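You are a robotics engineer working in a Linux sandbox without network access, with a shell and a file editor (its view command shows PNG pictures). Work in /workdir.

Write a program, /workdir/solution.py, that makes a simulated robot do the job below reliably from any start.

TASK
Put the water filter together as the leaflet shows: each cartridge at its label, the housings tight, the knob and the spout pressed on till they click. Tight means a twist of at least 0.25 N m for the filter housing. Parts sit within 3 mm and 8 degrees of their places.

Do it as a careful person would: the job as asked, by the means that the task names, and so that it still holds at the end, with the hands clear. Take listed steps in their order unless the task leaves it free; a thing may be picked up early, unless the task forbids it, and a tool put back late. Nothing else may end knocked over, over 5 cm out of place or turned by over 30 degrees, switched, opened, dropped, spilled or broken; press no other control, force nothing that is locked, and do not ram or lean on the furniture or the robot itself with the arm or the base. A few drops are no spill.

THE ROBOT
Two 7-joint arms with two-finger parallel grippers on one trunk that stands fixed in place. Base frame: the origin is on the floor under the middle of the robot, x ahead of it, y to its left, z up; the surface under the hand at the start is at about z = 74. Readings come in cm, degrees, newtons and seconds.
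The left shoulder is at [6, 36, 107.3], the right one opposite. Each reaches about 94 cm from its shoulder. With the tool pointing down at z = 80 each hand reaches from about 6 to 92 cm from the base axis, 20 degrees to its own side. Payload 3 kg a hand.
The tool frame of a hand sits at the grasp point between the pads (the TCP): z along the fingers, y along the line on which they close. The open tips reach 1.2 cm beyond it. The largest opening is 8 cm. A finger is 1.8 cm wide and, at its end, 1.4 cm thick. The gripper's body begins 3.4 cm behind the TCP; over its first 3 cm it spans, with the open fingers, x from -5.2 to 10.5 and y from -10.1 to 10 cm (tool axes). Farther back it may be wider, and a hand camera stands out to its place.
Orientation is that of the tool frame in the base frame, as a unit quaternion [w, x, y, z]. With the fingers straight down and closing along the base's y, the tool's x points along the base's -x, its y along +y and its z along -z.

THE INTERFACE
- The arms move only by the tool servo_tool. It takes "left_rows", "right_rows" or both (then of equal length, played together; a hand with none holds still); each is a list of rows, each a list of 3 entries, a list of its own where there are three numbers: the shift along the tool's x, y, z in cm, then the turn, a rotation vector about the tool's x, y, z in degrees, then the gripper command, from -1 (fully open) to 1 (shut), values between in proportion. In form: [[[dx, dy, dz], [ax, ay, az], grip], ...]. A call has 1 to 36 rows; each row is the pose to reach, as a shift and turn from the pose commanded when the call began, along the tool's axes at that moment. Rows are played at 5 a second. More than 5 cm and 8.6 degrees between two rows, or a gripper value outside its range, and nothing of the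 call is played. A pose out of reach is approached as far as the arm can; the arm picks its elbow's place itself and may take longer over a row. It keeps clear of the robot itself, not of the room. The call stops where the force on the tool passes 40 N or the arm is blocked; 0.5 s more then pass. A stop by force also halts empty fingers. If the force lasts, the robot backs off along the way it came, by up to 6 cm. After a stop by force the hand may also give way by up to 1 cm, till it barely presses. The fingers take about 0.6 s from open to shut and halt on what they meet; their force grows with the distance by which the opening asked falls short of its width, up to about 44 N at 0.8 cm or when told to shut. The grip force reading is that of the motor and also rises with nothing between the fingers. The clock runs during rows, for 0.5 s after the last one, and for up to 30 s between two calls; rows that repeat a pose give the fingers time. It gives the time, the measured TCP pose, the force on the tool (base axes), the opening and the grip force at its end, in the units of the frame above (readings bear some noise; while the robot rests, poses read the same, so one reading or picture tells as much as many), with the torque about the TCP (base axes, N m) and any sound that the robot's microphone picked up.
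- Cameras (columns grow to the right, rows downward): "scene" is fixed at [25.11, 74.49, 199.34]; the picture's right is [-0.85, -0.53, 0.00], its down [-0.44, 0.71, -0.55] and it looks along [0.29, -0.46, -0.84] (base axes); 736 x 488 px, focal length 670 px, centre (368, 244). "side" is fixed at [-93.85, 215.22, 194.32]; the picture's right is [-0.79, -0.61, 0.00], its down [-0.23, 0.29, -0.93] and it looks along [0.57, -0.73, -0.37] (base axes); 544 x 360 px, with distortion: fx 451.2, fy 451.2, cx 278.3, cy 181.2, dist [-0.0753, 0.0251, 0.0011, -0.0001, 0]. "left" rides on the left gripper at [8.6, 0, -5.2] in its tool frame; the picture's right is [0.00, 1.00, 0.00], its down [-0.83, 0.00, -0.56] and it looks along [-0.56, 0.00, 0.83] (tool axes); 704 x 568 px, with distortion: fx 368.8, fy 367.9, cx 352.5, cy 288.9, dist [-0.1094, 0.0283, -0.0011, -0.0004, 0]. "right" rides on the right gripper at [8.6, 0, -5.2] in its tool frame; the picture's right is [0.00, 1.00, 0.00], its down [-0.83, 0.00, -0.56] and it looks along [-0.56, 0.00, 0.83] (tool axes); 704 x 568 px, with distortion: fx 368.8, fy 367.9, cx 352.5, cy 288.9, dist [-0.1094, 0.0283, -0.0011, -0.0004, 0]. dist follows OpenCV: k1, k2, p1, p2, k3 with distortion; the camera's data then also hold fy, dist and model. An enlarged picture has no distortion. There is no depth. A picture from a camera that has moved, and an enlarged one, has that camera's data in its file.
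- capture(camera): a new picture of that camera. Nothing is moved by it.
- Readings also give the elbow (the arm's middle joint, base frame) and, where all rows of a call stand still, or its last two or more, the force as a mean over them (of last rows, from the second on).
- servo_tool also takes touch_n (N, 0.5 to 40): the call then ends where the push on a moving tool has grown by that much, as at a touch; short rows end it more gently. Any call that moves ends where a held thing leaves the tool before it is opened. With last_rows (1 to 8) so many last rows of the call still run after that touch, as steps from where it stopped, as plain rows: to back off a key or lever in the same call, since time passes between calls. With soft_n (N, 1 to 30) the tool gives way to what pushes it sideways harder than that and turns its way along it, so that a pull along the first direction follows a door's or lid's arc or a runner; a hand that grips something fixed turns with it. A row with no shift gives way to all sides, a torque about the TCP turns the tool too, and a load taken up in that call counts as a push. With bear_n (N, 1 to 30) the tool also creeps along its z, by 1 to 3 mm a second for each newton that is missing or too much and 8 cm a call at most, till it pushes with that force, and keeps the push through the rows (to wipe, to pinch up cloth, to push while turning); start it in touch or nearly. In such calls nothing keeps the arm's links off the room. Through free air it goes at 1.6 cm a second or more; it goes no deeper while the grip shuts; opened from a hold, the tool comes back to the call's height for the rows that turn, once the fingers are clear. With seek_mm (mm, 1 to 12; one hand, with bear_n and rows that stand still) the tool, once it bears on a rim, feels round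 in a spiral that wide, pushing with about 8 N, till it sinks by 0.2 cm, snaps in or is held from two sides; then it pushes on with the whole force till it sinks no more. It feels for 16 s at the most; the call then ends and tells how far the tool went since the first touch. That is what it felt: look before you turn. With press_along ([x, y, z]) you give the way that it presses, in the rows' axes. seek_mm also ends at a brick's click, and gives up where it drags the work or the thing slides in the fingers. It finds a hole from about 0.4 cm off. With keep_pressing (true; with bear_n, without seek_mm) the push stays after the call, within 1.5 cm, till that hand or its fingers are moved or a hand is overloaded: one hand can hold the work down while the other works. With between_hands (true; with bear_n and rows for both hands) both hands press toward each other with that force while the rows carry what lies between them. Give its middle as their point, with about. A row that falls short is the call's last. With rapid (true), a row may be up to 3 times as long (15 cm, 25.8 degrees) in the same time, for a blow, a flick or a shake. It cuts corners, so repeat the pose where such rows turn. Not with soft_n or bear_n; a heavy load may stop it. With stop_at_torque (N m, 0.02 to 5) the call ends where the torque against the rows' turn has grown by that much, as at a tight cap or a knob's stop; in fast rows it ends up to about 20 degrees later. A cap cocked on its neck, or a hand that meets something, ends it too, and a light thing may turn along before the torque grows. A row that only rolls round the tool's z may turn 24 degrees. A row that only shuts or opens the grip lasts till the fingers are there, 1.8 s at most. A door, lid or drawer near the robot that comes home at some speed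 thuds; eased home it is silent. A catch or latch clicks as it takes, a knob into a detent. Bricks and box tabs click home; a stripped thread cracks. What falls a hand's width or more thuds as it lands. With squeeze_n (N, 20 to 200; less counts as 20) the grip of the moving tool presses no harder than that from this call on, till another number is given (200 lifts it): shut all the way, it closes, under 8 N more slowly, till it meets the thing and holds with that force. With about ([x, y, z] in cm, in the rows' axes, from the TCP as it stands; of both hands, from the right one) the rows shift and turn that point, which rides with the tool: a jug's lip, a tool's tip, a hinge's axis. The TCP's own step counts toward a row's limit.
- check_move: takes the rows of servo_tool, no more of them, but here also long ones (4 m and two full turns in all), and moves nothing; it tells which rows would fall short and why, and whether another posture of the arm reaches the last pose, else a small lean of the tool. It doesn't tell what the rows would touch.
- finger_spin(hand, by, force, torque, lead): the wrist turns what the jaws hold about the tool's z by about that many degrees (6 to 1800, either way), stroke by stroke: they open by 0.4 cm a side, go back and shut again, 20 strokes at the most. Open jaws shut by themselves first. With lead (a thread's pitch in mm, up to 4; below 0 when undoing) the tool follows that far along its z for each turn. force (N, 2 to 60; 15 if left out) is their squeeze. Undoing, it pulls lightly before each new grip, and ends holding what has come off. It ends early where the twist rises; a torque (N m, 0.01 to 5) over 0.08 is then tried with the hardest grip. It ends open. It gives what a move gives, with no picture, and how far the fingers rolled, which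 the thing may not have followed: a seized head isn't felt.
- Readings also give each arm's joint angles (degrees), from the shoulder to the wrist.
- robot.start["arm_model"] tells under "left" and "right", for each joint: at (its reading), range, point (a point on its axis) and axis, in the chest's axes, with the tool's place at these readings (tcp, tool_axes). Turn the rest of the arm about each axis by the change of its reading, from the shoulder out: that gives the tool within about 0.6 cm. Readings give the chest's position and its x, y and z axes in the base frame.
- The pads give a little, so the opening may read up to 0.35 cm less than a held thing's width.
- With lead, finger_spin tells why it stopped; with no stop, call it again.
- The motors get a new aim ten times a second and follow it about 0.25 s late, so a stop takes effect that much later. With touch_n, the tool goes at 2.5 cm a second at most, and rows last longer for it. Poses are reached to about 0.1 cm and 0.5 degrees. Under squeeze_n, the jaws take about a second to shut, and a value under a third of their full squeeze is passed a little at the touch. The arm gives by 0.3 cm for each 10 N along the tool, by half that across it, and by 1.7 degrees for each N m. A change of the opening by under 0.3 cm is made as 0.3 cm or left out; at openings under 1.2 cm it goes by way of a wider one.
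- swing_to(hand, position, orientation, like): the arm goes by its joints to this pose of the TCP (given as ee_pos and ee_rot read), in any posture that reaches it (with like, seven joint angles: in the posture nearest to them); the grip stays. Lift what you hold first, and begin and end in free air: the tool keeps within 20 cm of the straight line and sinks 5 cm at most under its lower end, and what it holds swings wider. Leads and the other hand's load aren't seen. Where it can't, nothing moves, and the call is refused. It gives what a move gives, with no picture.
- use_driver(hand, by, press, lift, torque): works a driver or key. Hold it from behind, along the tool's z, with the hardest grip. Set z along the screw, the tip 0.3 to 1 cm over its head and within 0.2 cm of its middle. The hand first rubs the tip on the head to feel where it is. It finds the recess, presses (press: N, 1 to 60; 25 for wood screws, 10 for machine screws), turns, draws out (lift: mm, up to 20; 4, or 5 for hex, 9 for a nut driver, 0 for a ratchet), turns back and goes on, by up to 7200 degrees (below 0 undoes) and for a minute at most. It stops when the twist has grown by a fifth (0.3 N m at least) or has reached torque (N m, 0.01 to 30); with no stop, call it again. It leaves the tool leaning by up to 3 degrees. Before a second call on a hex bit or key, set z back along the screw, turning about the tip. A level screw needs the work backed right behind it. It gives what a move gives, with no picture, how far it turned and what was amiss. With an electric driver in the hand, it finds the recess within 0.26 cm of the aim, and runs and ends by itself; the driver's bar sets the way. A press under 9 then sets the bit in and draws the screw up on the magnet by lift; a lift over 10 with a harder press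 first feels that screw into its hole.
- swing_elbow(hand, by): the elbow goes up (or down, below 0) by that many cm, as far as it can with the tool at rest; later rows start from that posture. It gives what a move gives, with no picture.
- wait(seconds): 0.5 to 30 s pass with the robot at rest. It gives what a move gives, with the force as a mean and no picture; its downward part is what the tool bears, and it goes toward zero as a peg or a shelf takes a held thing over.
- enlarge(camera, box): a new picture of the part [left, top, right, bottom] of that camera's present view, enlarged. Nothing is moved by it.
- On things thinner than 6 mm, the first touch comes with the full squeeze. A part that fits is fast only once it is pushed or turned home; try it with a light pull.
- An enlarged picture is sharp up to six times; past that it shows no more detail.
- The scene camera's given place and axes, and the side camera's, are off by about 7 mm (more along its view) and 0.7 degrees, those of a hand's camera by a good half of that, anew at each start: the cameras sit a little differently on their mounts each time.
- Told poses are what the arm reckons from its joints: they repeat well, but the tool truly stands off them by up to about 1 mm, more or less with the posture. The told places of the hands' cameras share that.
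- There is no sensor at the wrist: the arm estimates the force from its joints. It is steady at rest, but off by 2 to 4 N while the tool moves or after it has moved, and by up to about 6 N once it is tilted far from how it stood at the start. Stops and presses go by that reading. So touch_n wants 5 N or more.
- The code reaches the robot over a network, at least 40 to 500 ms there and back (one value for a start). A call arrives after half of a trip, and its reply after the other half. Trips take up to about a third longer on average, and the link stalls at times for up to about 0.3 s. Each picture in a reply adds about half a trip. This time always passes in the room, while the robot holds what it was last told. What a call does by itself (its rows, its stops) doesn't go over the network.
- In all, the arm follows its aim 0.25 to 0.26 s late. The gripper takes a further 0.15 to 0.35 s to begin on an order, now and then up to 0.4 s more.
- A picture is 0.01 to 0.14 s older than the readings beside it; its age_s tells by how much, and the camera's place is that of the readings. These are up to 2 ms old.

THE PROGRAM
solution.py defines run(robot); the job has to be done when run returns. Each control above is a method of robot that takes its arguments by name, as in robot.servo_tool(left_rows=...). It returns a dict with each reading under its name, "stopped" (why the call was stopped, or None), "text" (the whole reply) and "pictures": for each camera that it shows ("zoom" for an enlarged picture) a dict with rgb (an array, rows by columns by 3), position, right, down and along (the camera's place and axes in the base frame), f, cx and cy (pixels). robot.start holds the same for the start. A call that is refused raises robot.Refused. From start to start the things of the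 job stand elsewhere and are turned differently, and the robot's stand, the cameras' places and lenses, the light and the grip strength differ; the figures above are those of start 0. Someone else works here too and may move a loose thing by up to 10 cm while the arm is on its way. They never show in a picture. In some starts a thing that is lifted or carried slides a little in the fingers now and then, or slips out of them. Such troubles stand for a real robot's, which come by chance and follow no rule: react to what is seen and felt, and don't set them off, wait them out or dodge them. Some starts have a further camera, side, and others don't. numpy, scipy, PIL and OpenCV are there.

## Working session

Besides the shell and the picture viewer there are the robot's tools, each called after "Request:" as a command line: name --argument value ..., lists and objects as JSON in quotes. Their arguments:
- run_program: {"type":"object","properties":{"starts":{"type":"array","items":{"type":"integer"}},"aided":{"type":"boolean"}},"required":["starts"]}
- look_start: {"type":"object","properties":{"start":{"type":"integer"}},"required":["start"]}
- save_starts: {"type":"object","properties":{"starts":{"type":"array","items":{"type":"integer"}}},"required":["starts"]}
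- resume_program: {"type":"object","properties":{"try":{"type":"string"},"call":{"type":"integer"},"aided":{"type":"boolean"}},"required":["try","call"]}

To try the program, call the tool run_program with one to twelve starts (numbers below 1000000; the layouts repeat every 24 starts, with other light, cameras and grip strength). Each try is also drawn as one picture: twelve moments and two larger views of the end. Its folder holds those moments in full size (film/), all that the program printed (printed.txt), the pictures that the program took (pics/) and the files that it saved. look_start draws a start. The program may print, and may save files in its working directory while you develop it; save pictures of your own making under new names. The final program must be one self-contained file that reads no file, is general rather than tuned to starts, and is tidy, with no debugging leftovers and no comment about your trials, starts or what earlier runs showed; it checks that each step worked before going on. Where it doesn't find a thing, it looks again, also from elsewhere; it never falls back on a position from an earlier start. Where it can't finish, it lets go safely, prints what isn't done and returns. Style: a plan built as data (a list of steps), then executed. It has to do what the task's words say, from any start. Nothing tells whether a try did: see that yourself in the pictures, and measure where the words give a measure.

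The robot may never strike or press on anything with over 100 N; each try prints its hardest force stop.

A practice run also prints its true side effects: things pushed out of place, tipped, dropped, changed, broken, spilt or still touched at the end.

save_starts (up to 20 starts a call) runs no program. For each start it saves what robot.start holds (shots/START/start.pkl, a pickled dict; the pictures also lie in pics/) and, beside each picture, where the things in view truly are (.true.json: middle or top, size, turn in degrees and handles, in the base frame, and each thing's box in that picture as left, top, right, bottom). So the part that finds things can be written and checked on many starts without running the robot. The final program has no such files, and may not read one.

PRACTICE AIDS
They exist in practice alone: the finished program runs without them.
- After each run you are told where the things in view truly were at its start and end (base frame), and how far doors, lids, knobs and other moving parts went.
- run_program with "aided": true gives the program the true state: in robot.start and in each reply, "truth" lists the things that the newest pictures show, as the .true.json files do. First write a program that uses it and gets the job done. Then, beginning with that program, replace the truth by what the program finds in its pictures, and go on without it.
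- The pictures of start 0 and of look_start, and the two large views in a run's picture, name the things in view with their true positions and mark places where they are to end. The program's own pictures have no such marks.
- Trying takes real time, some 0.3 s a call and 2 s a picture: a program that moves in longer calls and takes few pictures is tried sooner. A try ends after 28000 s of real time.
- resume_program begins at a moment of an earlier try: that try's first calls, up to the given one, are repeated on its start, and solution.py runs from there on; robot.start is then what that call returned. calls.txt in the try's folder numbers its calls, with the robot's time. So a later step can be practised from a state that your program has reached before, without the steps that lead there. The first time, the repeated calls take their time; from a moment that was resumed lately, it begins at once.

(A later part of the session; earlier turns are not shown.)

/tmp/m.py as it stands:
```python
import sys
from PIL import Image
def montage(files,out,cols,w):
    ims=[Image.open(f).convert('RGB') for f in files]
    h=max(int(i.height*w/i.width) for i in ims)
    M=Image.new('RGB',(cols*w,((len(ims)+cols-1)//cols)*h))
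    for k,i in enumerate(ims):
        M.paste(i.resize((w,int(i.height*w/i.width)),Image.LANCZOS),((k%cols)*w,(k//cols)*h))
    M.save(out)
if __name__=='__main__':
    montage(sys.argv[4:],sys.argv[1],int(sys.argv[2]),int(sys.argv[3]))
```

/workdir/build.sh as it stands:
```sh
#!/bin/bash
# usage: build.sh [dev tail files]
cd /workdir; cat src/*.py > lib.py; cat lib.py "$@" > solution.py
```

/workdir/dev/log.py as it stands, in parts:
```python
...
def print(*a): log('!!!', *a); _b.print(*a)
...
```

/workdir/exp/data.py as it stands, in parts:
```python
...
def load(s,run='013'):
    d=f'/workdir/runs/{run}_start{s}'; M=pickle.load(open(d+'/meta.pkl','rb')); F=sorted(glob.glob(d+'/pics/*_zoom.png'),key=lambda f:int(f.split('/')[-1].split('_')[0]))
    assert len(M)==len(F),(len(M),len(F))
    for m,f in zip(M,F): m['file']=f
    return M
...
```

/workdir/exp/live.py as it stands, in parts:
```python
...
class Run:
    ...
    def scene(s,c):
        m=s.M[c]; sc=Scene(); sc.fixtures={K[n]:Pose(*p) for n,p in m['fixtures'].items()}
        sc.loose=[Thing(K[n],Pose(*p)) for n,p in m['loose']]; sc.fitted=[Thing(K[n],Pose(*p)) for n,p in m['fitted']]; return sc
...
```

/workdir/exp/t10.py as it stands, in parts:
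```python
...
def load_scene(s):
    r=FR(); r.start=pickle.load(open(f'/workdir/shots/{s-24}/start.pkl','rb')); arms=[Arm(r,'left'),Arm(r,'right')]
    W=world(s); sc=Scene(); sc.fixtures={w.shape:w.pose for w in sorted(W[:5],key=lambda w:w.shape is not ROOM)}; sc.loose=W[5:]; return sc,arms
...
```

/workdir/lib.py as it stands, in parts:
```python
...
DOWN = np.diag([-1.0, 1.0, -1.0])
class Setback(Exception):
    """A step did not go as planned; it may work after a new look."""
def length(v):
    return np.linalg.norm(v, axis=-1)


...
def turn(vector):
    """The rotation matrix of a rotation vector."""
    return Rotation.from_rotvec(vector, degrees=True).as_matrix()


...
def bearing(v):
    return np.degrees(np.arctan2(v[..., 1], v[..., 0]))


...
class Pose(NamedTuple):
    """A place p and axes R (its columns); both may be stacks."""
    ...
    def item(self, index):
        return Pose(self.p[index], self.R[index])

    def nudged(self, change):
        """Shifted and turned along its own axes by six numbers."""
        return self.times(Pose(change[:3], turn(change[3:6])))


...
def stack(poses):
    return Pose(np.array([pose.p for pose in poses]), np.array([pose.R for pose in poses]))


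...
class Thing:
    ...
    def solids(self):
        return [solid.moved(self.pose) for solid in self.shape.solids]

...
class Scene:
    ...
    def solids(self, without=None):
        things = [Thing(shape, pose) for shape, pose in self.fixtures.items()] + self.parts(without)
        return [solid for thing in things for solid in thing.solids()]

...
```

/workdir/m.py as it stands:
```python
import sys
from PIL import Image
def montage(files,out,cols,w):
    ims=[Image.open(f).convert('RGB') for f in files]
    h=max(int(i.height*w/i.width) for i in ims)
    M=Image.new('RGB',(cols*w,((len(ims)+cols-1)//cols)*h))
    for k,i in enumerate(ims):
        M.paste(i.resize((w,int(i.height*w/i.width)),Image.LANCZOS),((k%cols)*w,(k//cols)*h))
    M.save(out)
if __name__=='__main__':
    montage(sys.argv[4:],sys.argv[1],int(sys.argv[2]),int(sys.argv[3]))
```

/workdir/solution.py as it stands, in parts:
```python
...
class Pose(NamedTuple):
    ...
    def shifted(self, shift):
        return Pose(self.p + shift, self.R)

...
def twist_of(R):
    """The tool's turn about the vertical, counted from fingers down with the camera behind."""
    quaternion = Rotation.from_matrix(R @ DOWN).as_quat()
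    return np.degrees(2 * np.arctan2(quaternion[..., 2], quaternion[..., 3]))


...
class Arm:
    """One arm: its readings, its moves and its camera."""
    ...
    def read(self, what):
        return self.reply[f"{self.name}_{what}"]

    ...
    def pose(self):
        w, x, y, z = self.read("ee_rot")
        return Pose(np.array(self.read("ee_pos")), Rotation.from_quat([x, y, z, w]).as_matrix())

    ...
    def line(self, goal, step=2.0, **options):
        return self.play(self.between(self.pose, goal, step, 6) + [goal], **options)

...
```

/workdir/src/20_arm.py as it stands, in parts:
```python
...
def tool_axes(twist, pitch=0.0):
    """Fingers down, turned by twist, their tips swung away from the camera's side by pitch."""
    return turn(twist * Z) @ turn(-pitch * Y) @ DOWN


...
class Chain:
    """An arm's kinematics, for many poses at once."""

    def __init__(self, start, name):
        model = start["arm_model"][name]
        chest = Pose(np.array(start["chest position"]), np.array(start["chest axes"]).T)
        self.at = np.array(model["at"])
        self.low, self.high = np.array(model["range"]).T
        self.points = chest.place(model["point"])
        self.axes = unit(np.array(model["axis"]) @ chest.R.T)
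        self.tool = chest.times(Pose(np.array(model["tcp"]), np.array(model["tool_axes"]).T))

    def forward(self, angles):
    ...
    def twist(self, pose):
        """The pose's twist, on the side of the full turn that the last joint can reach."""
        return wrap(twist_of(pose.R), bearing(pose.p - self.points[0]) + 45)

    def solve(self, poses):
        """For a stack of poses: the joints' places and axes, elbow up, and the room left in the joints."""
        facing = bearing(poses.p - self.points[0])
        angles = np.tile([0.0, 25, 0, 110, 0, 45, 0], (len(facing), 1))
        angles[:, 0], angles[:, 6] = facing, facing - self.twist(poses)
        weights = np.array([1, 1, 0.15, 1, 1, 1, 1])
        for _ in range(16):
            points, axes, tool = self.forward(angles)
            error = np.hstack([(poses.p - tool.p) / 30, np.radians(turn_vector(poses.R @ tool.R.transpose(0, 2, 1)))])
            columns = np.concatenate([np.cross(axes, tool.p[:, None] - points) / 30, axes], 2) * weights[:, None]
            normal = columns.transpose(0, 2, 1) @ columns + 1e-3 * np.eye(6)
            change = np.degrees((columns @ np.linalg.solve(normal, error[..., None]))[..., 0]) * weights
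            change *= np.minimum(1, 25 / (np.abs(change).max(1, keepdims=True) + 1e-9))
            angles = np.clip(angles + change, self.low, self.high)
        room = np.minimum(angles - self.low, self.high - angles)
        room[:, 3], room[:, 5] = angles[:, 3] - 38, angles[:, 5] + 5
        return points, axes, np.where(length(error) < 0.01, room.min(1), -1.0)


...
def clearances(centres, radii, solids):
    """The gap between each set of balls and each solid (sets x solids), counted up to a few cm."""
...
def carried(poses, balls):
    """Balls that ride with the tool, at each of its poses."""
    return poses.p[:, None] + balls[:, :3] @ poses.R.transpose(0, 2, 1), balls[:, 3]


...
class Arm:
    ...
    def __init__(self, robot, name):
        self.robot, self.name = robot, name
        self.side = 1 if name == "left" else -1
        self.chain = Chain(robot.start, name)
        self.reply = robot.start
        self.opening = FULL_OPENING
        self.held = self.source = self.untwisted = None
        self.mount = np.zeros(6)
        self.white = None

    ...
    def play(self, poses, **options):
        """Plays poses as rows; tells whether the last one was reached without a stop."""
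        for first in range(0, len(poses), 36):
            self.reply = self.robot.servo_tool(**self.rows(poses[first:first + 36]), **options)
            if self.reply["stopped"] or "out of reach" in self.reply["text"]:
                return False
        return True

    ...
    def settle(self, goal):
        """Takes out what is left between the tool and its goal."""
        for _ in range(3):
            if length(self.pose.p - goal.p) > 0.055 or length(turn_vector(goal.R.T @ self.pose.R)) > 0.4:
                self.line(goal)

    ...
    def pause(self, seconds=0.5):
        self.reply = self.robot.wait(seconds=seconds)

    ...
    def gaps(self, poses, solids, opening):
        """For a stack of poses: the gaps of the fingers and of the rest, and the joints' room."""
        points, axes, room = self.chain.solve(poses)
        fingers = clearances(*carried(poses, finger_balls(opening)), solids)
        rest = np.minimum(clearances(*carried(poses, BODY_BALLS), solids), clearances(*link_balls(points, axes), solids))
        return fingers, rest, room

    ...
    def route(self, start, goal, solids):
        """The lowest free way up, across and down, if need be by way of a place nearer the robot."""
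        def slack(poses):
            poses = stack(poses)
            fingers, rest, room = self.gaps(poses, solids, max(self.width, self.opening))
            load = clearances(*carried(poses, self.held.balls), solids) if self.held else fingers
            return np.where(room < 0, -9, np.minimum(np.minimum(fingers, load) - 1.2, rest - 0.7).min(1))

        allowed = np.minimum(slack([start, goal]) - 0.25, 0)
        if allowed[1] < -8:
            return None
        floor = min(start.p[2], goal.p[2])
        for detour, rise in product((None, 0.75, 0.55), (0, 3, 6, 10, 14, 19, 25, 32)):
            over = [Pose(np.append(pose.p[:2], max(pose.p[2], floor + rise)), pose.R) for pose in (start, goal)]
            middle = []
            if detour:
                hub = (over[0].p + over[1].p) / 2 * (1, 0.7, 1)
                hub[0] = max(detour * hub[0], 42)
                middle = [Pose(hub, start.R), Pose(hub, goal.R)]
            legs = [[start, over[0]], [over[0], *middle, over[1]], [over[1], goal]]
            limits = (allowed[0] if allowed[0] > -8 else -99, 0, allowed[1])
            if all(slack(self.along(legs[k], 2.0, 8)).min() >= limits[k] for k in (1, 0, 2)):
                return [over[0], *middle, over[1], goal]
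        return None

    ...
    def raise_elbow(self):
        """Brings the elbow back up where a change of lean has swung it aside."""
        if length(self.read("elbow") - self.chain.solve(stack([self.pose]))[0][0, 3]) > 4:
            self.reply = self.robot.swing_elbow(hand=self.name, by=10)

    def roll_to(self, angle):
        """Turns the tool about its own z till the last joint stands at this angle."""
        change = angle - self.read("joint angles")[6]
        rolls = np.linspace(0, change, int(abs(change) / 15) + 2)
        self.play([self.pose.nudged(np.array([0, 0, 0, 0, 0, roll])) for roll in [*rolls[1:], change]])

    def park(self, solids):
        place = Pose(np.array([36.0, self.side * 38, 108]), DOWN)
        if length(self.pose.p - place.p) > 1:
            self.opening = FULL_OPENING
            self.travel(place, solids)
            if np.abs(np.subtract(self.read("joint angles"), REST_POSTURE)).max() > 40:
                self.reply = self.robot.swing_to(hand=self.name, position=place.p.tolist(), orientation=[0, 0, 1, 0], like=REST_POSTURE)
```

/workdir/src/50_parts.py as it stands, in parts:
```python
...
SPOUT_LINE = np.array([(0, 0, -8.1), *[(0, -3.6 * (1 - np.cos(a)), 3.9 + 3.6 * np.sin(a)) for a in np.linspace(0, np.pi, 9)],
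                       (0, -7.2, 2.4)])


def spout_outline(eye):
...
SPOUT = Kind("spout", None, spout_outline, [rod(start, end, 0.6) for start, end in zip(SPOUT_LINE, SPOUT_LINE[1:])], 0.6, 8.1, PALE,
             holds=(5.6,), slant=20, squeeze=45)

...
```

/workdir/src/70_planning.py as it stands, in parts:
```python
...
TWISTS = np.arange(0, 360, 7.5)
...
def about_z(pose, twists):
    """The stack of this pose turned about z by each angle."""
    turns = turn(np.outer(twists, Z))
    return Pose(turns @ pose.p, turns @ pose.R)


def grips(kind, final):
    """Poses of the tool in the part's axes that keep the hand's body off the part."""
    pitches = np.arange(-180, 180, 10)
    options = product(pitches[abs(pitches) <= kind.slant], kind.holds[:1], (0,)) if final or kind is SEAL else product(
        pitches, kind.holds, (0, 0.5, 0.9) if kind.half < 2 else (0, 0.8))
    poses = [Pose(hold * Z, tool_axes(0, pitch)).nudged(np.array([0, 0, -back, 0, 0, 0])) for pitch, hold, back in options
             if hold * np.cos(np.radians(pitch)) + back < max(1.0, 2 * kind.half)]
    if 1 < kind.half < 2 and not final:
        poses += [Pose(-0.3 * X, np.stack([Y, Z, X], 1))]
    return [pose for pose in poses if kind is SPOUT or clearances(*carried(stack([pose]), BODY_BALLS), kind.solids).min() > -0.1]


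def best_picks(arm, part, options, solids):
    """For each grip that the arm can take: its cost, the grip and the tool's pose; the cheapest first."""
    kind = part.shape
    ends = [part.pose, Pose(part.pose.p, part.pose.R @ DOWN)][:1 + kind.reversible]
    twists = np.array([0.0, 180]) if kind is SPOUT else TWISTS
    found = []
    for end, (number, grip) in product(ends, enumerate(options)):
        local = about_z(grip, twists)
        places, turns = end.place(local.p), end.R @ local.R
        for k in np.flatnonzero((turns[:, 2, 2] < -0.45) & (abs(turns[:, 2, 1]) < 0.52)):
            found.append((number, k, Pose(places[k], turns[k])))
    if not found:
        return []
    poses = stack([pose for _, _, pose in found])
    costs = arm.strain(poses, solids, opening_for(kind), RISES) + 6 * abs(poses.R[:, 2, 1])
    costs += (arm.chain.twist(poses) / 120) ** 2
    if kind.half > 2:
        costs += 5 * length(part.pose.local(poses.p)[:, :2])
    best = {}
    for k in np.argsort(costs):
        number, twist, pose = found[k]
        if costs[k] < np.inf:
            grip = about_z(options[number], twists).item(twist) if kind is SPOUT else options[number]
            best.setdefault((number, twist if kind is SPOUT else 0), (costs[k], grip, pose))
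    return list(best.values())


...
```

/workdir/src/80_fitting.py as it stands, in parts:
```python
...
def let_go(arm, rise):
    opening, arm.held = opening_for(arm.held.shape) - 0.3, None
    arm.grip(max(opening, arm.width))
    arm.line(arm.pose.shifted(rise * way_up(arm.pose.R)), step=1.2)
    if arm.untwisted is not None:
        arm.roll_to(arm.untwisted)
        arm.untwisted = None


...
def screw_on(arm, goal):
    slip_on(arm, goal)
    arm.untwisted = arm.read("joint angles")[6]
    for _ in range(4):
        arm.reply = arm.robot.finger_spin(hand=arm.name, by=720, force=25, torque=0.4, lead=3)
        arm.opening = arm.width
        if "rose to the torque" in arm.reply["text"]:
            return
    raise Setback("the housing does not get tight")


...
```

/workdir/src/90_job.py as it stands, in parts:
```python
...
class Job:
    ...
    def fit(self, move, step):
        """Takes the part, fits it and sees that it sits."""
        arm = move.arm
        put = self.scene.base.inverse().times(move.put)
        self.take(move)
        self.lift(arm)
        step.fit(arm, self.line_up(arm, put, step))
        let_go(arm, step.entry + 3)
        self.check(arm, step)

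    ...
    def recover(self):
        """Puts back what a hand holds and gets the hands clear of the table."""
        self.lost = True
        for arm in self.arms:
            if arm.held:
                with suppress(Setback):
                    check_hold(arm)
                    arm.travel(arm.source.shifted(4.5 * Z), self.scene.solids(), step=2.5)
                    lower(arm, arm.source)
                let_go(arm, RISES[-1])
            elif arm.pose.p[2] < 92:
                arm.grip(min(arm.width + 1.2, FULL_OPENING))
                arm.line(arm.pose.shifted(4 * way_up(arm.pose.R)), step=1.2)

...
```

```bash
cd /workdir; sed -n '/MODE/,$p' runs/018_start24/log.txt | grep -v "^.\{17\}\(hous\|sed\|car\|min\|seal\|spout \|coll\|knob\)" | cut -c1-200 | grep -B14 -m1 "!!!" ; tail -12 runs/018_start24/calls.txt;  sed -n '/MODE/,$p' runs/018_start29/log.txt | grep "knob\|!!!\|travel" | cut -c1-200; cd runs/018_start24; ls d0* | tail -4; python3 ../../m.py ../../v/a.png 3 600 $(ls d0* | tail -3) $(ls pics/*zoom.png | tail -2) film/11*
```

```text
  299 c152    fit confirm housing [152] share 0.60 moved [-0.03 -0.01 -0.  ] [0. 0. 0.] at [47.89 -0.33 79.62] TRUE d [ 0.11  0.13 -0.02] tilt 0 yaw 26.0 
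  302 c153       servo l {'touch_n': 9} [47.87 -0.32 85.67] F [0.8, -0.4, 1.3] w 7.2 gf 0.1 
  304 c154       servo l {'touch_n': 7} [47.85 -0.37 84.3 ] F [1.7, -0.8, 1.0] w 7.2 gf 0.0 
  307 c157       servo l {'squeeze_n': 35} [47.88 -0.35 84.19] F [1.9, 0.4, 1.2] w 5.75 gf 29.0 
  308 c158       wait l {'seconds': 0.5} [47.88 -0.35 84.19] F [1.9, 0.4, 1.2] w 5.75 gf 29.4 
  315 c162       swing_elbow left [ -6.  23.  27. 103. -12.  57.  31.] 
  315 c163    fit see_held housing [163] share 0.65 moved [-0.09  0.01 -0.  ] [-0.   0.2  0. ] at [67.46 16.47 94.18] TRUE d [0.04 0.13 0.12] tilt 0 yaw 32.0 
  315 c163    fit track_base base [163] share 0.94 moved [-0.2  -0.05 -0.  ] [ 0.   -0.   -0.32] at [68.41  4.42 77.5 ] TRUE d [ 0.09  0.18 -0.4 ] tilt 0 yaw -85.0 yaw -84.8
  323 c166       servo l {'touch_n': 6} [67.25 16.44 88.79] F [1.2, 0.4, 1.3] w 5.75 gf 29.4 stopped in row 27 (left hand): the force on the tool changed by as much as was asked; the 
  365 c167       finge l {'hand': 'left', 'by': 720, 'force': 25, 'torque': 0.4, 'lead': 3} [67.25 16.45 88.24] F [1.1, 0.6, 0.9] w 7.25 gf 0.1  fingers rolled: 720.0
  391 c168       finge l {'hand': 'left', 'by': 720, 'force': 25, 'torque': 0.4, 'lead': 3} [67.27 16.4  88.14] F [2.1, 1.6, 0.9] w 7.27 gf 0.1 the twist at the wrist rose to the torque asked for fing
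  397 c171    travel failed: the left hand has no free way to [65. 16. 96.]
  397 c171    travel failed: the left hand has no free way to [65. 21. 95.]
  397 c171    fit track_base base [] share 0.00 moved [0. 0. 0.] [-0. -0.  0.] at [68.41  4.42 77.5 ] TRUE d [ 0.09  0.18 -0.4 ] tilt 0 yaw -85.0 yaw -84.8
  397 c171  !!! housing tight on neck 1: the base is not where it was
160 310.4 s check_move
161 313.9 s servo_tool
162 314.8 s swing_elbow
163 314.8 s enlarge
164 316.0 s servo_tool
165 316.9 s servo_tool
166 322.9 s servo_tool
167 365.0 s finger_spin
168 390.6 s finger_spin
169 391.3 s servo_tool
170 394.3 s servo_tool
171 397.2 s servo_tool
  100 c72   ===== knob clicked on its stem real 175 cpu 36
  100 c72   !!! knob clicked on its stem: no part for it can be taken
  157 c97     travel failed: the right hand has no free way to [ 55. -41. 113.]
  170 c103    travel failed: the right hand has no free way to [ 70. -41. 106.]
  174 c106       knob [ 63.56 -28.42  75.35] tilt 90 TRUE d [ 0.04 -0.08  0.05] tilt 90 yaw 2.0
  174 c106  !!! knob clicked on its stem: no part for it can be taken
  237 c134    travel failed: the right hand has no free way to [ 55. -41. 113.]
  249 c140    travel failed: the right hand has no free way to [ 70. -41. 106.]
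  253 c143       knob [ 63.56 -28.37  75.39] tilt 19 TRUE d [ 0.04 -0.13  0.01] tilt 90 yaw 2.0
  334 c180    travel failed: the right hand has no free way to [ 65. -50.  95.]
  334 c180  !!! spout clicked into the socket: the right hand has no free way to [ 65. -50.  95.]
  334 c180    travel failed: the right hand has no free way to [ 36. -38. 108.]
  334 c180  !!! spout clicked into the socket: the right hand has no free way to [ 36. -38. 108.]
d0148_track.jpg
d0152_confirm_housing.jpg
d0163_see_held_housing.jpg
d0163_track_base_base.jpg
```

View /workdir/v/a.png

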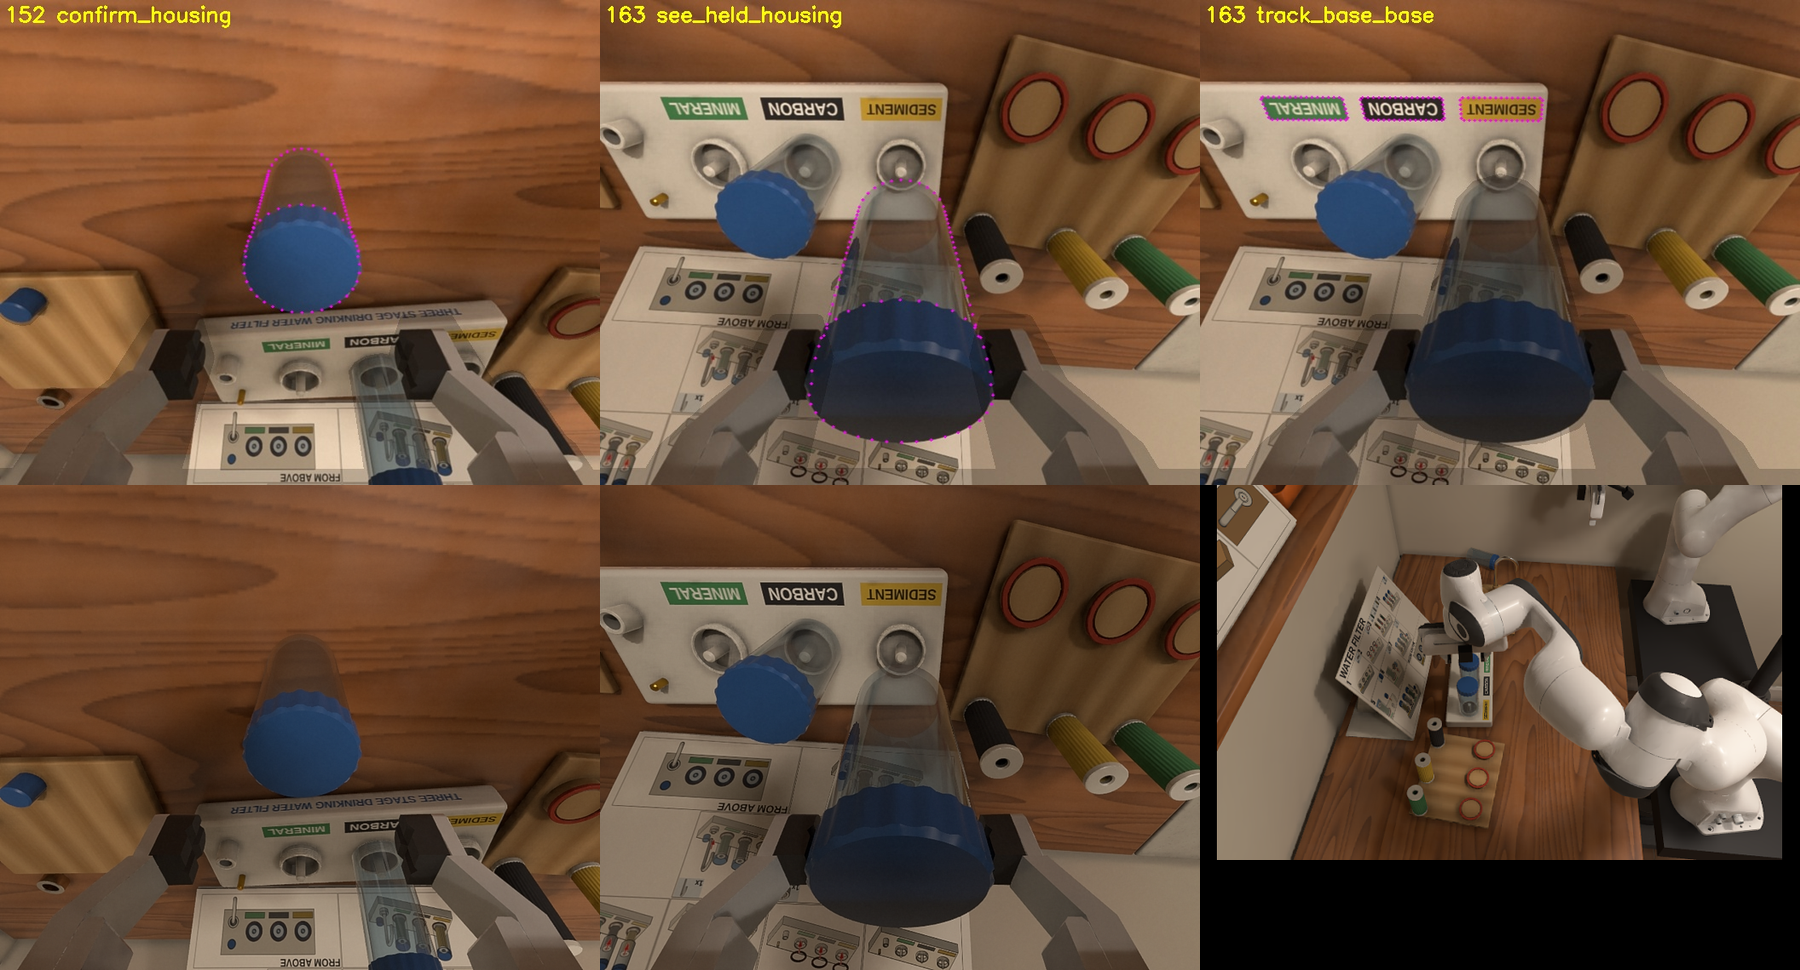

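```bash
cd /workdir; python3 m.py v/a.png 2 800 runs/018_start24/film/10* runs/018_start24/film/11*; cd exp; python3 - <<'E'
from live import *
from t10 import load_scene
r=Run('018_start24'); sc=r.scene(163); _,arms=load_scene(24); a=arms[0]
p=Pose(*r.M[163]['pose']); print(p.p,a.chain.twist(p))
sc.loose=[x for x in sc.loose]
start=Pose(np.array([67.27,16.4,100.2]),p.R); a.reply=dict(a.reply); 
for tw in (6,-80,90,150,-150):
    s=Pose(start.p,tool_axes(tw)); f,rest,room=a.gaps(stack([s]),sc.solids(),7.3); print(tw,f.min(),rest.min(),room, a.route(s,Pose(np.array([36,38,108.]),DOWN),sc.solids()) is not None)
E
```

```text
[67.35 16.48 98.75] 5.616106125077518
6 5.0 5.0 [63.15] True
-80 5.0 5.0 [63.16] True
90 5.0 5.0 [11.41] True
150 5.0 5.0 [16.99] False
-150 5.0 5.0 [-1.] False
```

View /workdir/v/a.png

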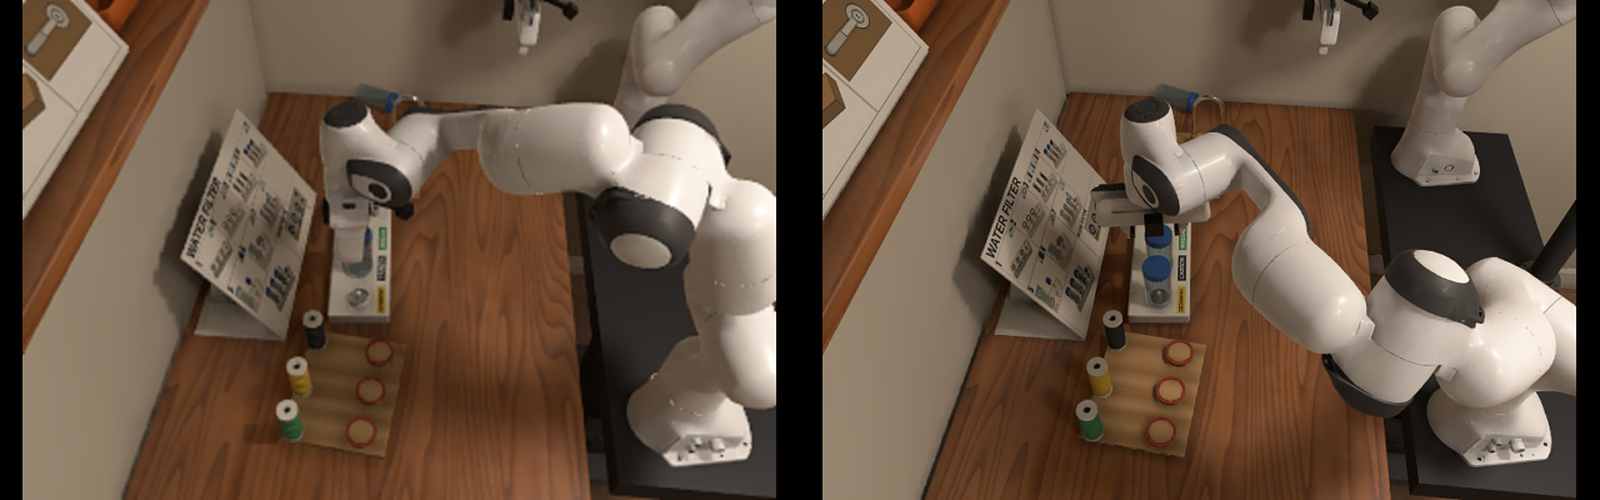

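```bash
cd /workdir/exp; python3 - <<'E'
import pickle,numpy as np
for s in (0,3,7):
    d=pickle.load(open(f'/workdir/shots/{s}/start.pkl','rb'))
    for h in('left','right'): print(s,h,np.round(d['arm_model'][h]['range']).astype(int).tolist())
E
cd /workdir; cp solution.py /tmp/sol_018.py; cat > dev/t_x.py <<'E'
def run(robot):
    np.set_printoptions(precision=0,suppress=True,linewidth=200)
    a=Arm(robot,'left'); a.opening=a.width
    def show(t): print(t,a.reply['clock'],a.pose.p,'twist %.0f'%twist_of(a.pose.R),'q',np.array(a.read('joint angles')),'e',np.array(a.read('elbow')),a.reply['stopped'] or '')
    show('start')
    for by in (90,90,180,360,180):
        a.reply=robot.finger_spin(hand='left',by=by,force=25,torque=.4,lead=3); show('spin %d'%by)
    print(a.reply['text'][:600]); a.opening=a.width
    a.line(a.pose.shifted(12*Z),step=1.2); show('up')
    for k in range(3): a.reply=robot.swing_elbow(hand='left',by=10); show('elbow')
E
./build.sh dev/t_x.py
```

```text
0 left [[-164, 164], [-99, 99], [-164, 164], [6, 174], [-164, 164], [-33, 179], [-209, 119]]
0 right [[-164, 164], [-99, 99], [-164, 164], [6, 174], [-164, 164], [-33, 179], [-209, 119]]
3 left [[-164, 164], [-99, 99], [-164, 164], [6, 174], [-164, 164], [-33, 179], [-209, 119]]
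3 right [[-164, 164], [-99, 99], [-164, 164], [6, 174], [-164, 164], [-33, 179], [-209, 119]]
7 left [[-164, 164], [-99, 99], [-164, 164], [6, 174], [-164, 164], [-33, 179], [-209, 119]]
7 right [[-164, 164], [-99, 99], [-164, 164], [6, 174], [-164, 164], [-33, 179], [-209, 119]]
```

Request:
resume_program --try "018_start24" --call 166

```text
start 24: the program ran to its end; ended at 407 s after 9 calls; force stops 0; side effects: none; picture: runs/019_start24/film.png
truly, at the start (base frame, cm): filter base middle [68.6, 4.6, 77.1], turned -84.0 degrees; housing seal middle [63.3, 45.0, 76.3], turned -95.0 degrees; sediment cartridge middle [75.9, 37.1, 79.9], turned -57.0 degrees; housing seal middle [62.6, 36.5, 76.3], turned -95.0 degrees; carbon cartridge middle [74.8, 26.6, 79.9], turned -159.0 degrees; housing seal middle [61.8, 28.0, 76.3], turned -95.0 degrees; mineral cartridge middle [75.9, 45.8, 79.9], turned -137.0 degrees; spout collar middle [80.6, -36.5, 74.7], turned -17.0 degrees; filter housing middle [72.4, -19.3, 80.8], turned -89.0 degrees; filter housing middle [73.3, -30.5, 78.1], turned 82.0 degrees; filter housing middle [71.5, -52.4, 76.9], turned 101.0 degrees; flow knob middle [59.6, -27.7, 76.3], turned 2.0 degrees; swivel spout middle [61.5, -35.9, 83.2], turned -89.0 degrees; cartridge board middle [67.5, 36.1, 75.2], turned -95.0 degrees; housing board middle [67.1, -28.3, 76.3], turned -89.0 degrees
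truly, at the end (base frame, cm): filter base middle [68.5, 4.6, 77.1], turned -85.0 degrees; housing seal middle [63.3, 45.0, 76.3], turned -95.0 degrees; sediment cartridge middle [75.9, 37.1, 79.9], turned -57.0 degrees; housing seal middle [62.6, 36.5, 76.3], turned -95.0 degrees; carbon cartridge middle [74.8, 26.6, 79.9], turned -159.0 degrees; housing seal middle [61.8, 28.0, 76.3], turned -95.0 degrees; mineral cartridge middle [75.9, 45.8, 79.9], turned -137.0 degrees; spout collar middle [80.6, -36.5, 74.7], turned -17.0 degrees; filter housing middle [68.1, 8.1, 83.5], turned 97.0 degrees; filter housing middle [67.3, 16.5, 83.5], turned -148.0 degrees; filter housing middle [71.5, -52.4, 76.9], turned 101.0 degrees; flow knob middle [59.6, -27.7, 76.3], turned 2.0 degrees; swivel spout middle [61.5, -35.9, 83.2], turned -89.0 degrees; water filter leaflet middle [91.7, 5.2, 87.3], turned -89.0 degrees; cartridge board middle [67.5, 36.1, 75.2], turned -95.0 degrees
start 322.9 [67. 16. 89.] twist 5 q [ -4.  31.  23. 106. -16.  45.  33.] e [ 29.  34. 130.] stopped in row 27 (left hand): the force on the tool changed by as much as was asked; the commanded pose now lies on the row's line, as far along as the tool got
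spin 90 330.1 [67. 16. 89.] twist -85 q [-11.  33.  31. 106. -22.  47. -53.] e [ 30.  36. 130.] 
spin 90 337.9 [67. 16. 89.] twist 185 q [ -20.   38.   42.  105.  -32.   50. -138.] e [ 31.  39. 129.] 
spin 180 355.3 [67. 16. 89.] twist 185 q [ -18.   37.   40.  105.  -30.   49. -139.] e [ 30.  39. 129.] 
spin 360 384.0 [67. 16. 88.] twist 185 q [ -17.   36.   38.  106.  -28.   47. -140.] e [ 30.  38. 129.] 
spin 180 401.5 [67. 16. 88.] twist 185 q [ -17.   36.   37.  106.  -27.   46. -141.] e [ 30.  38. 129.] 
clock: 401.5
left_ee_pos: [67.23, 16.44, 88.16]
left_ee_rot: [0.018, 0.999, 0.045, 0.002]
left_force: [1.6, 1.2, 0.8]
left_mean force: [1.78, 0.79, 0.56]
left_moment: [-0.03, 0.29, 0.03]
left_gripper_width: 7.25
left_gripper_force: 0.0
left_joint angles: [-16.7, 36.0, 37.4, 105.9, -26.7, 46.5, -141.0]
left_elbow: [30.29, 38.1, 129.0]
right_ee_pos: [36.05, -37.99, 108.0]
right_ee_rot: [0.0, 0.001, 1.0, -0.001]
right_force: [-2.1, -1.3, -1.5]
right_mean force: [-1.92, -1.45, -1.65]
right_moment: [0.07, -0.22, 0.07]
right_gripper_width: 7.97
right_gripper_force: 0.1
right_joint angles: [-5.6, -47
up 404.2 [ 67.  16. 100.] twist 185 q [ -21.   26.   44.  102.  -18.   59. -146.] e [ 26.  38. 133.] 
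elbow 405.3 [ 67.  16. 100.] twist 185 q [ -13.   23.   34.  103.  -13.   58. -149.] e [ 25.  36. 134.] 
elbow 406.6 [ 67.  16. 100.] twist 185 q [   6.   20.   12.  103.   -3.   57. -156.] e [ 24.  32. 134.] 
elbow 407.4 [ 67.  16. 100.] twist 185 q [   6.   20.   12.  103.   -3.   57. -156.] e [ 24.  32. 134.]
```

```bash
cd /workdir; python3 - <<'E'
p='src/20_arm.py'; s=open(p).read()
s=s.replace('''    """An arm's kinematics, for many poses at once."""

    def __init__(self, start, name):
''','''    """An arm's kinematics, for many poses at once. The left arm mirrors the right one."""

    def __init__(self, start, name):
        self.side = 1 if name == "left" else -1
''')
s=s.replace("bearing(pose.p - self.points[0]) + 45)","bearing(pose.p - self.points[0]) - 45 * self.side)")
s=s.replace("angles[:, 0], angles[:, 6] = facing, facing - self.twist(poses)","angles[:, 0], angles[:, 6] = -self.side * facing, self.side * (self.twist(poses) - facing)")
s=s.replace('''        self.side = 1 if name == "left" else -1
        self.chain = Chain(robot.start, name)
''','''        self.chain = Chain(robot.start, name)
        self.side = self.chain.side
''')
s=s.replace("self.held = self.source = self.untwisted = None","self.held = self.source = None")
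a=s.index("    def roll_to(self"); b=s.index("    def park(")
s=s[:a]+'''    def unwind(self):
        """Rolls the tool about its own z till its last joint is back in the middle of its turn."""
        change = self.side * self.read("joint angles")[6]
        rolls = np.linspace(0, change, int(abs(change) / 15) + 2)
        self.play([self.pose.nudged(np.array([0, 0, 0, 0, 0, roll])) for roll in [*rolls[1:], change]])
        self.raise_elbow()

'''+s[b:]
s=s.replace('''        for detour, rise in product((None, 0.75, 0.55), (0, 3, 6, 10, 14, 19, 25, 32)):''','''        for least, detour, rise in product((0, max(allowed.min(), -0.9)), (None, 0.75, 0.55), (0, 3, 6, 10, 14, 19, 25, 32)):''')
s=s.replace("limits = (allowed[0] if allowed[0] > -8 else -99, 0, allowed[1])","limits = (allowed[0] if allowed[0] > -8 else -99, least, allowed[1])")
open(p,'w').write(s)

p='src/80_fitting.py'; s=open(p).read()
s=s.replace('''    if arm.untwisted is not None:
        arm.roll_to(arm.untwisted)
        arm.untwisted = None
''','')
s=s.replace('''    arm.untwisted = arm.read("joint angles")[6]
''','')
s=s.replace('''        if "rose to the torque" in arm.reply["text"]:
            return
    raise Setback("the housing does not get tight")''','''        tight = "rose to the torque" in arm.reply["text"]
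        if tight:
            break
    let_go(arm, 8)
    arm.unwind()
    if not tight:
        raise Setback("the housing does not get tight")''')
open(p,'w').write(s)
p='src/90_job.py'; s=open(p).read()
s=s.replace('''        let_go(arm, step.entry + 3)
''','''        if arm.held:
            let_go(arm, step.entry + 3)
''')
open(p,'w').write(s)

p='src/70_planning.py'; s=open(p).read()
s=s.replace('''    pitches = np.arange(-180, 180, 10)
''','''    pitches = np.arange(-180, 180, 10)
    if kind is SPOUT:
        return [Pose(SPOUT_GRIP, tool_axes(twist, pitch)) for twist in (-90, 90) for pitch in pitches[abs(pitches) <= kind.slant]]
''')
s=s.replace("if kind is SPOUT or clearances(*carried(stack([pose])","if clearances(*carried(stack([pose])")
s=s.replace("twists = np.array([0.0, 180]) if kind is SPOUT else TWISTS","twists = [0] if kind is SPOUT else TWISTS")
s=s.replace('''        number, twist, pose = found[k]
        if costs[k] < np.inf:
            grip = about_z(options[number], twists).item(twist) if kind is SPOUT else options[number]
            best.setdefault((number, twist if kind is SPOUT else 0), (costs[k], grip, pose))''','''        number, pose = found[k]
        if costs[k] < np.inf:
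            best.setdefault(number, (costs[k], options[number], pose))''')
s=s.replace("found.append((number, k, Pose(places[k], turns[k])))","found.append((number, Pose(places[k], turns[k])))").replace("[pose for _, _, pose in found]","[pose for _, pose in found]")
open(p,'w').write(s)
p='src/50_parts.py'; s=open(p).read()
s=s.replace('''                       (0, -7.2, 2.4)])
''','''                       (0, -7.2, 2.4)])
SPOUT_GRIP = np.array([0, -0.45, 5.6])
''').replace("holds=(5.6,), slant=20, squeeze=45)","slant=20, squeeze=45)")
open(p,'w').write(s)
E
cat > dev/t_x.py <<'E'
def run(robot):
    np.set_printoptions(precision=2,suppress=True,linewidth=200)
    a=Arm(robot,'left'); a.opening=a.width
    def tr():
        c=[t for t in a.reply.get('truth',[]) if t['name']=='housing seal']
        return c and (lambda t:(t['centre'],t['tilt']))(min(c,key=lambda t:length(np.array(t['centre'])-a.pose.p)))
    def show(t): print(t,a.reply['clock'],a.pose.p,'w',a.width,'gf',a.read('gripper_force'),'F',a.reply.get('left_mean force'),tr(),a.reply['stopped'] or '')
    def snap():
        z=robot.enlarge(camera='left',box=[180,250,530,500]); return z
    show('start'); c=np.array([60.03,31.93,76.3]); R=tool_axes(0)
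    for hold in (.95,.45):
        a.opening=6.7; a.line(Pose(c+hold*Z,R),step=.5); a.settle(Pose(c+hold*Z,R)); a.pause(); show('down'); snap()
        for o in (5.76,5.70,5.64,5.5):
            a.grip(o); show(' close %.2f'%o); a.pause(); show('   wait')
            if o==5.64: snap()
            a.grip(o+.6); a.pause(); show('   open')
        if hold>.5: a.grip(6.7,squeeze_n=200)
E
./build.sh dev/t_x.py
```

```text
(no output)
```

Request:
resume_program --try "018_start27" --call 167 --aided true

```text
start 27: the program ran to its end; ended at 264 s after 45 calls; force stops 0; side effects: none; picture: runs/020_start27/film.png
truly, at the start (base frame, cm): filter base middle [65.7, 0.0, 77.1], turned -90.0 degrees; housing seal middle [61.0, 40.3, 76.3], turned -96.0 degrees; sediment cartridge middle [80.2, 33.3, 78.7], turned 113.0 degrees; housing seal middle [60.0, 31.8, 76.3], turned -96.0 degrees; carbon cartridge middle [66.9, 26.0, 79.9], turned -1.0 degrees; housing seal middle [59.1, 23.4, 76.3], turned -96.0 degrees; mineral cartridge middle [69.5, 40.1, 79.9], turned 70.0 degrees; spout collar middle [54.2, -6.5, 74.7], turned 49.0 degrees; filter housing middle [73.9, -23.8, 77.9], turned -168.0 degrees; filter housing middle [82.0, -38.8, 77.4], turned -61.0 degrees; filter housing middle [74.0, -50.8, 76.9], turned 14.0 degrees; flow knob middle [63.1, -22.9, 76.3], turned -117.0 degrees; swivel spout middle [61.6, -40.5, 83.2], turned -90.0 degrees; housing board middle [67.4, -33.0, 76.3], turned -90.0 degrees; cartridge board middle [65.0, 31.3, 75.2], turned -96.0 degrees
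truly, at the end (base frame, cm): filter base middle [65.7, 0.0, 77.1], turned -90.0 degrees; housing seal middle [65.7, 12.0, 77.7], turned -100.0 degrees; sediment cartridge middle [80.2, 33.3, 78.7], turned 113.0 degrees; housing seal middle [60.0, 31.9, 76.3], turned -98.0 degrees; carbon cartridge middle [66.9, 26.0, 79.9], turned -1.0 degrees; housing seal middle [59.1, 23.4, 76.3], turned -96.0 degrees; mineral cartridge middle [69.5, 40.1, 79.9], turned 70.0 degrees; spout collar middle [54.2, -6.5, 74.7], turned 49.0 degrees; filter housing middle [73.9, -23.8, 77.9], turned -168.0 degrees; filter housing middle [82.0, -38.8, 77.4], turned -61.0 degrees; filter housing middle [74.0, -50.8, 76.9], turned 14.0 degrees; flow knob middle [63.1, -22.9, 76.3], turned -117.0 degrees; swivel spout middle [61.6, -40.5, 83.2], turned -90.0 degrees; cartridge board middle [65.0, 31.3, 75.2], turned -96.0 degrees
 [60.01 31.98 77.23] w 6.79 gf 0.2 F [0.24, -0.66, -0.41] ([60.0, 31.8, 76.3], 0) 
 close 5.76 226.0 [60.02 31.98 77.23] w 5.77 gf 0.0 F [0.27, -0.68, -0.39] ([60.0, 31.9, 76.3], 0) 
   wait 227.0 [60.02 31.98 77.23] w 5.77 gf 0.1 F [0.3, -0.7, -0.37] ([60.0, 31.9, 76.3], 0) 
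   open 229.0 [60.02 31.98 77.23] w 6.36 gf 0.0 F [0.3, -0.7, -0.37] ([60.0, 31.9, 76.3], 0) 
 close 5.70 230.2 [60.02 31.98 77.23] w 5.89 gf 0.1 F [0.31, -0.71, -0.37] ([60.0, 31.9, 76.3], 0) 
   wait 231.3 [60.02 31.98 77.23] w 5.89 gf 0.0 F [0.33, -0.69, -0.37] ([60.0, 31.9, 76.3], 0) 
   open 233.5 [60.02 31.98 77.23] w 6.28 gf 0.0 F [0.32, -0.68, -0.36] ([60.0, 31.9, 76.3], 0) 
 close 5.64 234.7 [60.02 31.98 77.23] w 5.77 gf 0.0 F [0.33, -0.69, -0.35] ([60.0, 31.9, 76.3], 0) 
   wait 235.7 [60.02 31.98 77.23] w 5.77 gf 0.1 F [0.34, -0.69, -0.33] ([60.0, 31.9, 76.3], 0) 
   open 237.8 [60.01 31.98 77.23] w 6.28 gf 0.0 F [0.34, -0.68, -0.33] ([60.0, 31.9, 76.3], 0) 
 close 5.50 239.0 [60.02 31.98 77.23] w 5.69 gf 8.4 F [0.39, -0.7, -0.31] ([60.0, 31.9, 76.4], 0) 
   wait 240.1 [60.01 31.98 77.23] w 5.69 gf 8.7 F [0.43, -0.71, -0.28] ([60.0, 31.9, 76.4], 0) 
   open 242.3 [60.02 31.98 77.23] w 6.08 gf 0.1 F [0.43, -0.7, -0.27] ([60.0, 31.9, 76.3], 0) 
down 246.4 [60.02 31.96 76.79] w 6.67 gf 0.0 F [-0.46, -0.18, 1.43] ([60.0, 31.9, 76.3], 0) 
 close 5.76 247.5 [60.02 31.95 76.79] w 5.77 gf 0.0 F [-0.61, -0.77, 1.18] ([60.0, 31.9, 76.3], 0) 
   wait 248.6 [60.02 31.96 76.79] w 5.77 gf 0.0 F [-0.68, -0.95, 1.1] ([60.0, 31.9, 76.3], 0) 
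   open 250.6 [60.02 31.96 76.79] w 6.4 gf 0.1 F [-0.65, -0.97, 1.09] ([60.0, 31.9, 76.3], 0) 
 close 5.70 251.7 [60.02 31.96 76.79] w 5.73 gf 2.4 F [-0.63, -0.97, 1.08] ([60.0, 31.9, 76.3], 0) 
   wait 252.8 [60.02 31.96 76.79] w 5.73 gf 1.9 F [-0.64, -0.95, 1.09] ([60.0, 31.9, 76.3], 0) 
   open 255.0 [60.02 31.96 76.79] w 6.32 gf 0.2 F [-0.62, -0.91, 1.1] ([60.0, 31.9, 76.3], 0) 
 close 5.64 256.0 [60.02 31.96 76.79] w 5.69 gf 3.5 F [-0.61, -0.9, 1.12] ([60.0, 31.9, 76.3], 0) 
   wait 257.0 [60.02 31.96 76.79] w 5.69 gf 3.7 F [-0.61, -0.93, 1.12] ([60.0, 31.9, 76.3], 0) 
   open 259.1 [60.02 31.96 76.79] w 6.2 gf 0.0 F [-0.63, -0.96, 1.11] ([60.0, 31.9, 76.3], 0) 
 close 5.50 260.3 [60.02 31.96 76.79] w 5.69 gf 7.5 F [-0.61, -0.94, 1.14] ([60.0, 31.9, 76.3], 0) 
   wait 261.4 [60.02 31.96 76.79] w 5.69 gf 7.7 F [-0.61, -0.94, 1.16] ([60.0, 31.9, 76.3], 0) 
   open 263.4 [60.02 31.96 76.79] w 6.08 gf 0.0 F [-0.6, -0.94, 1.14] ([60.0, 31.9, 76.3], 0)
```

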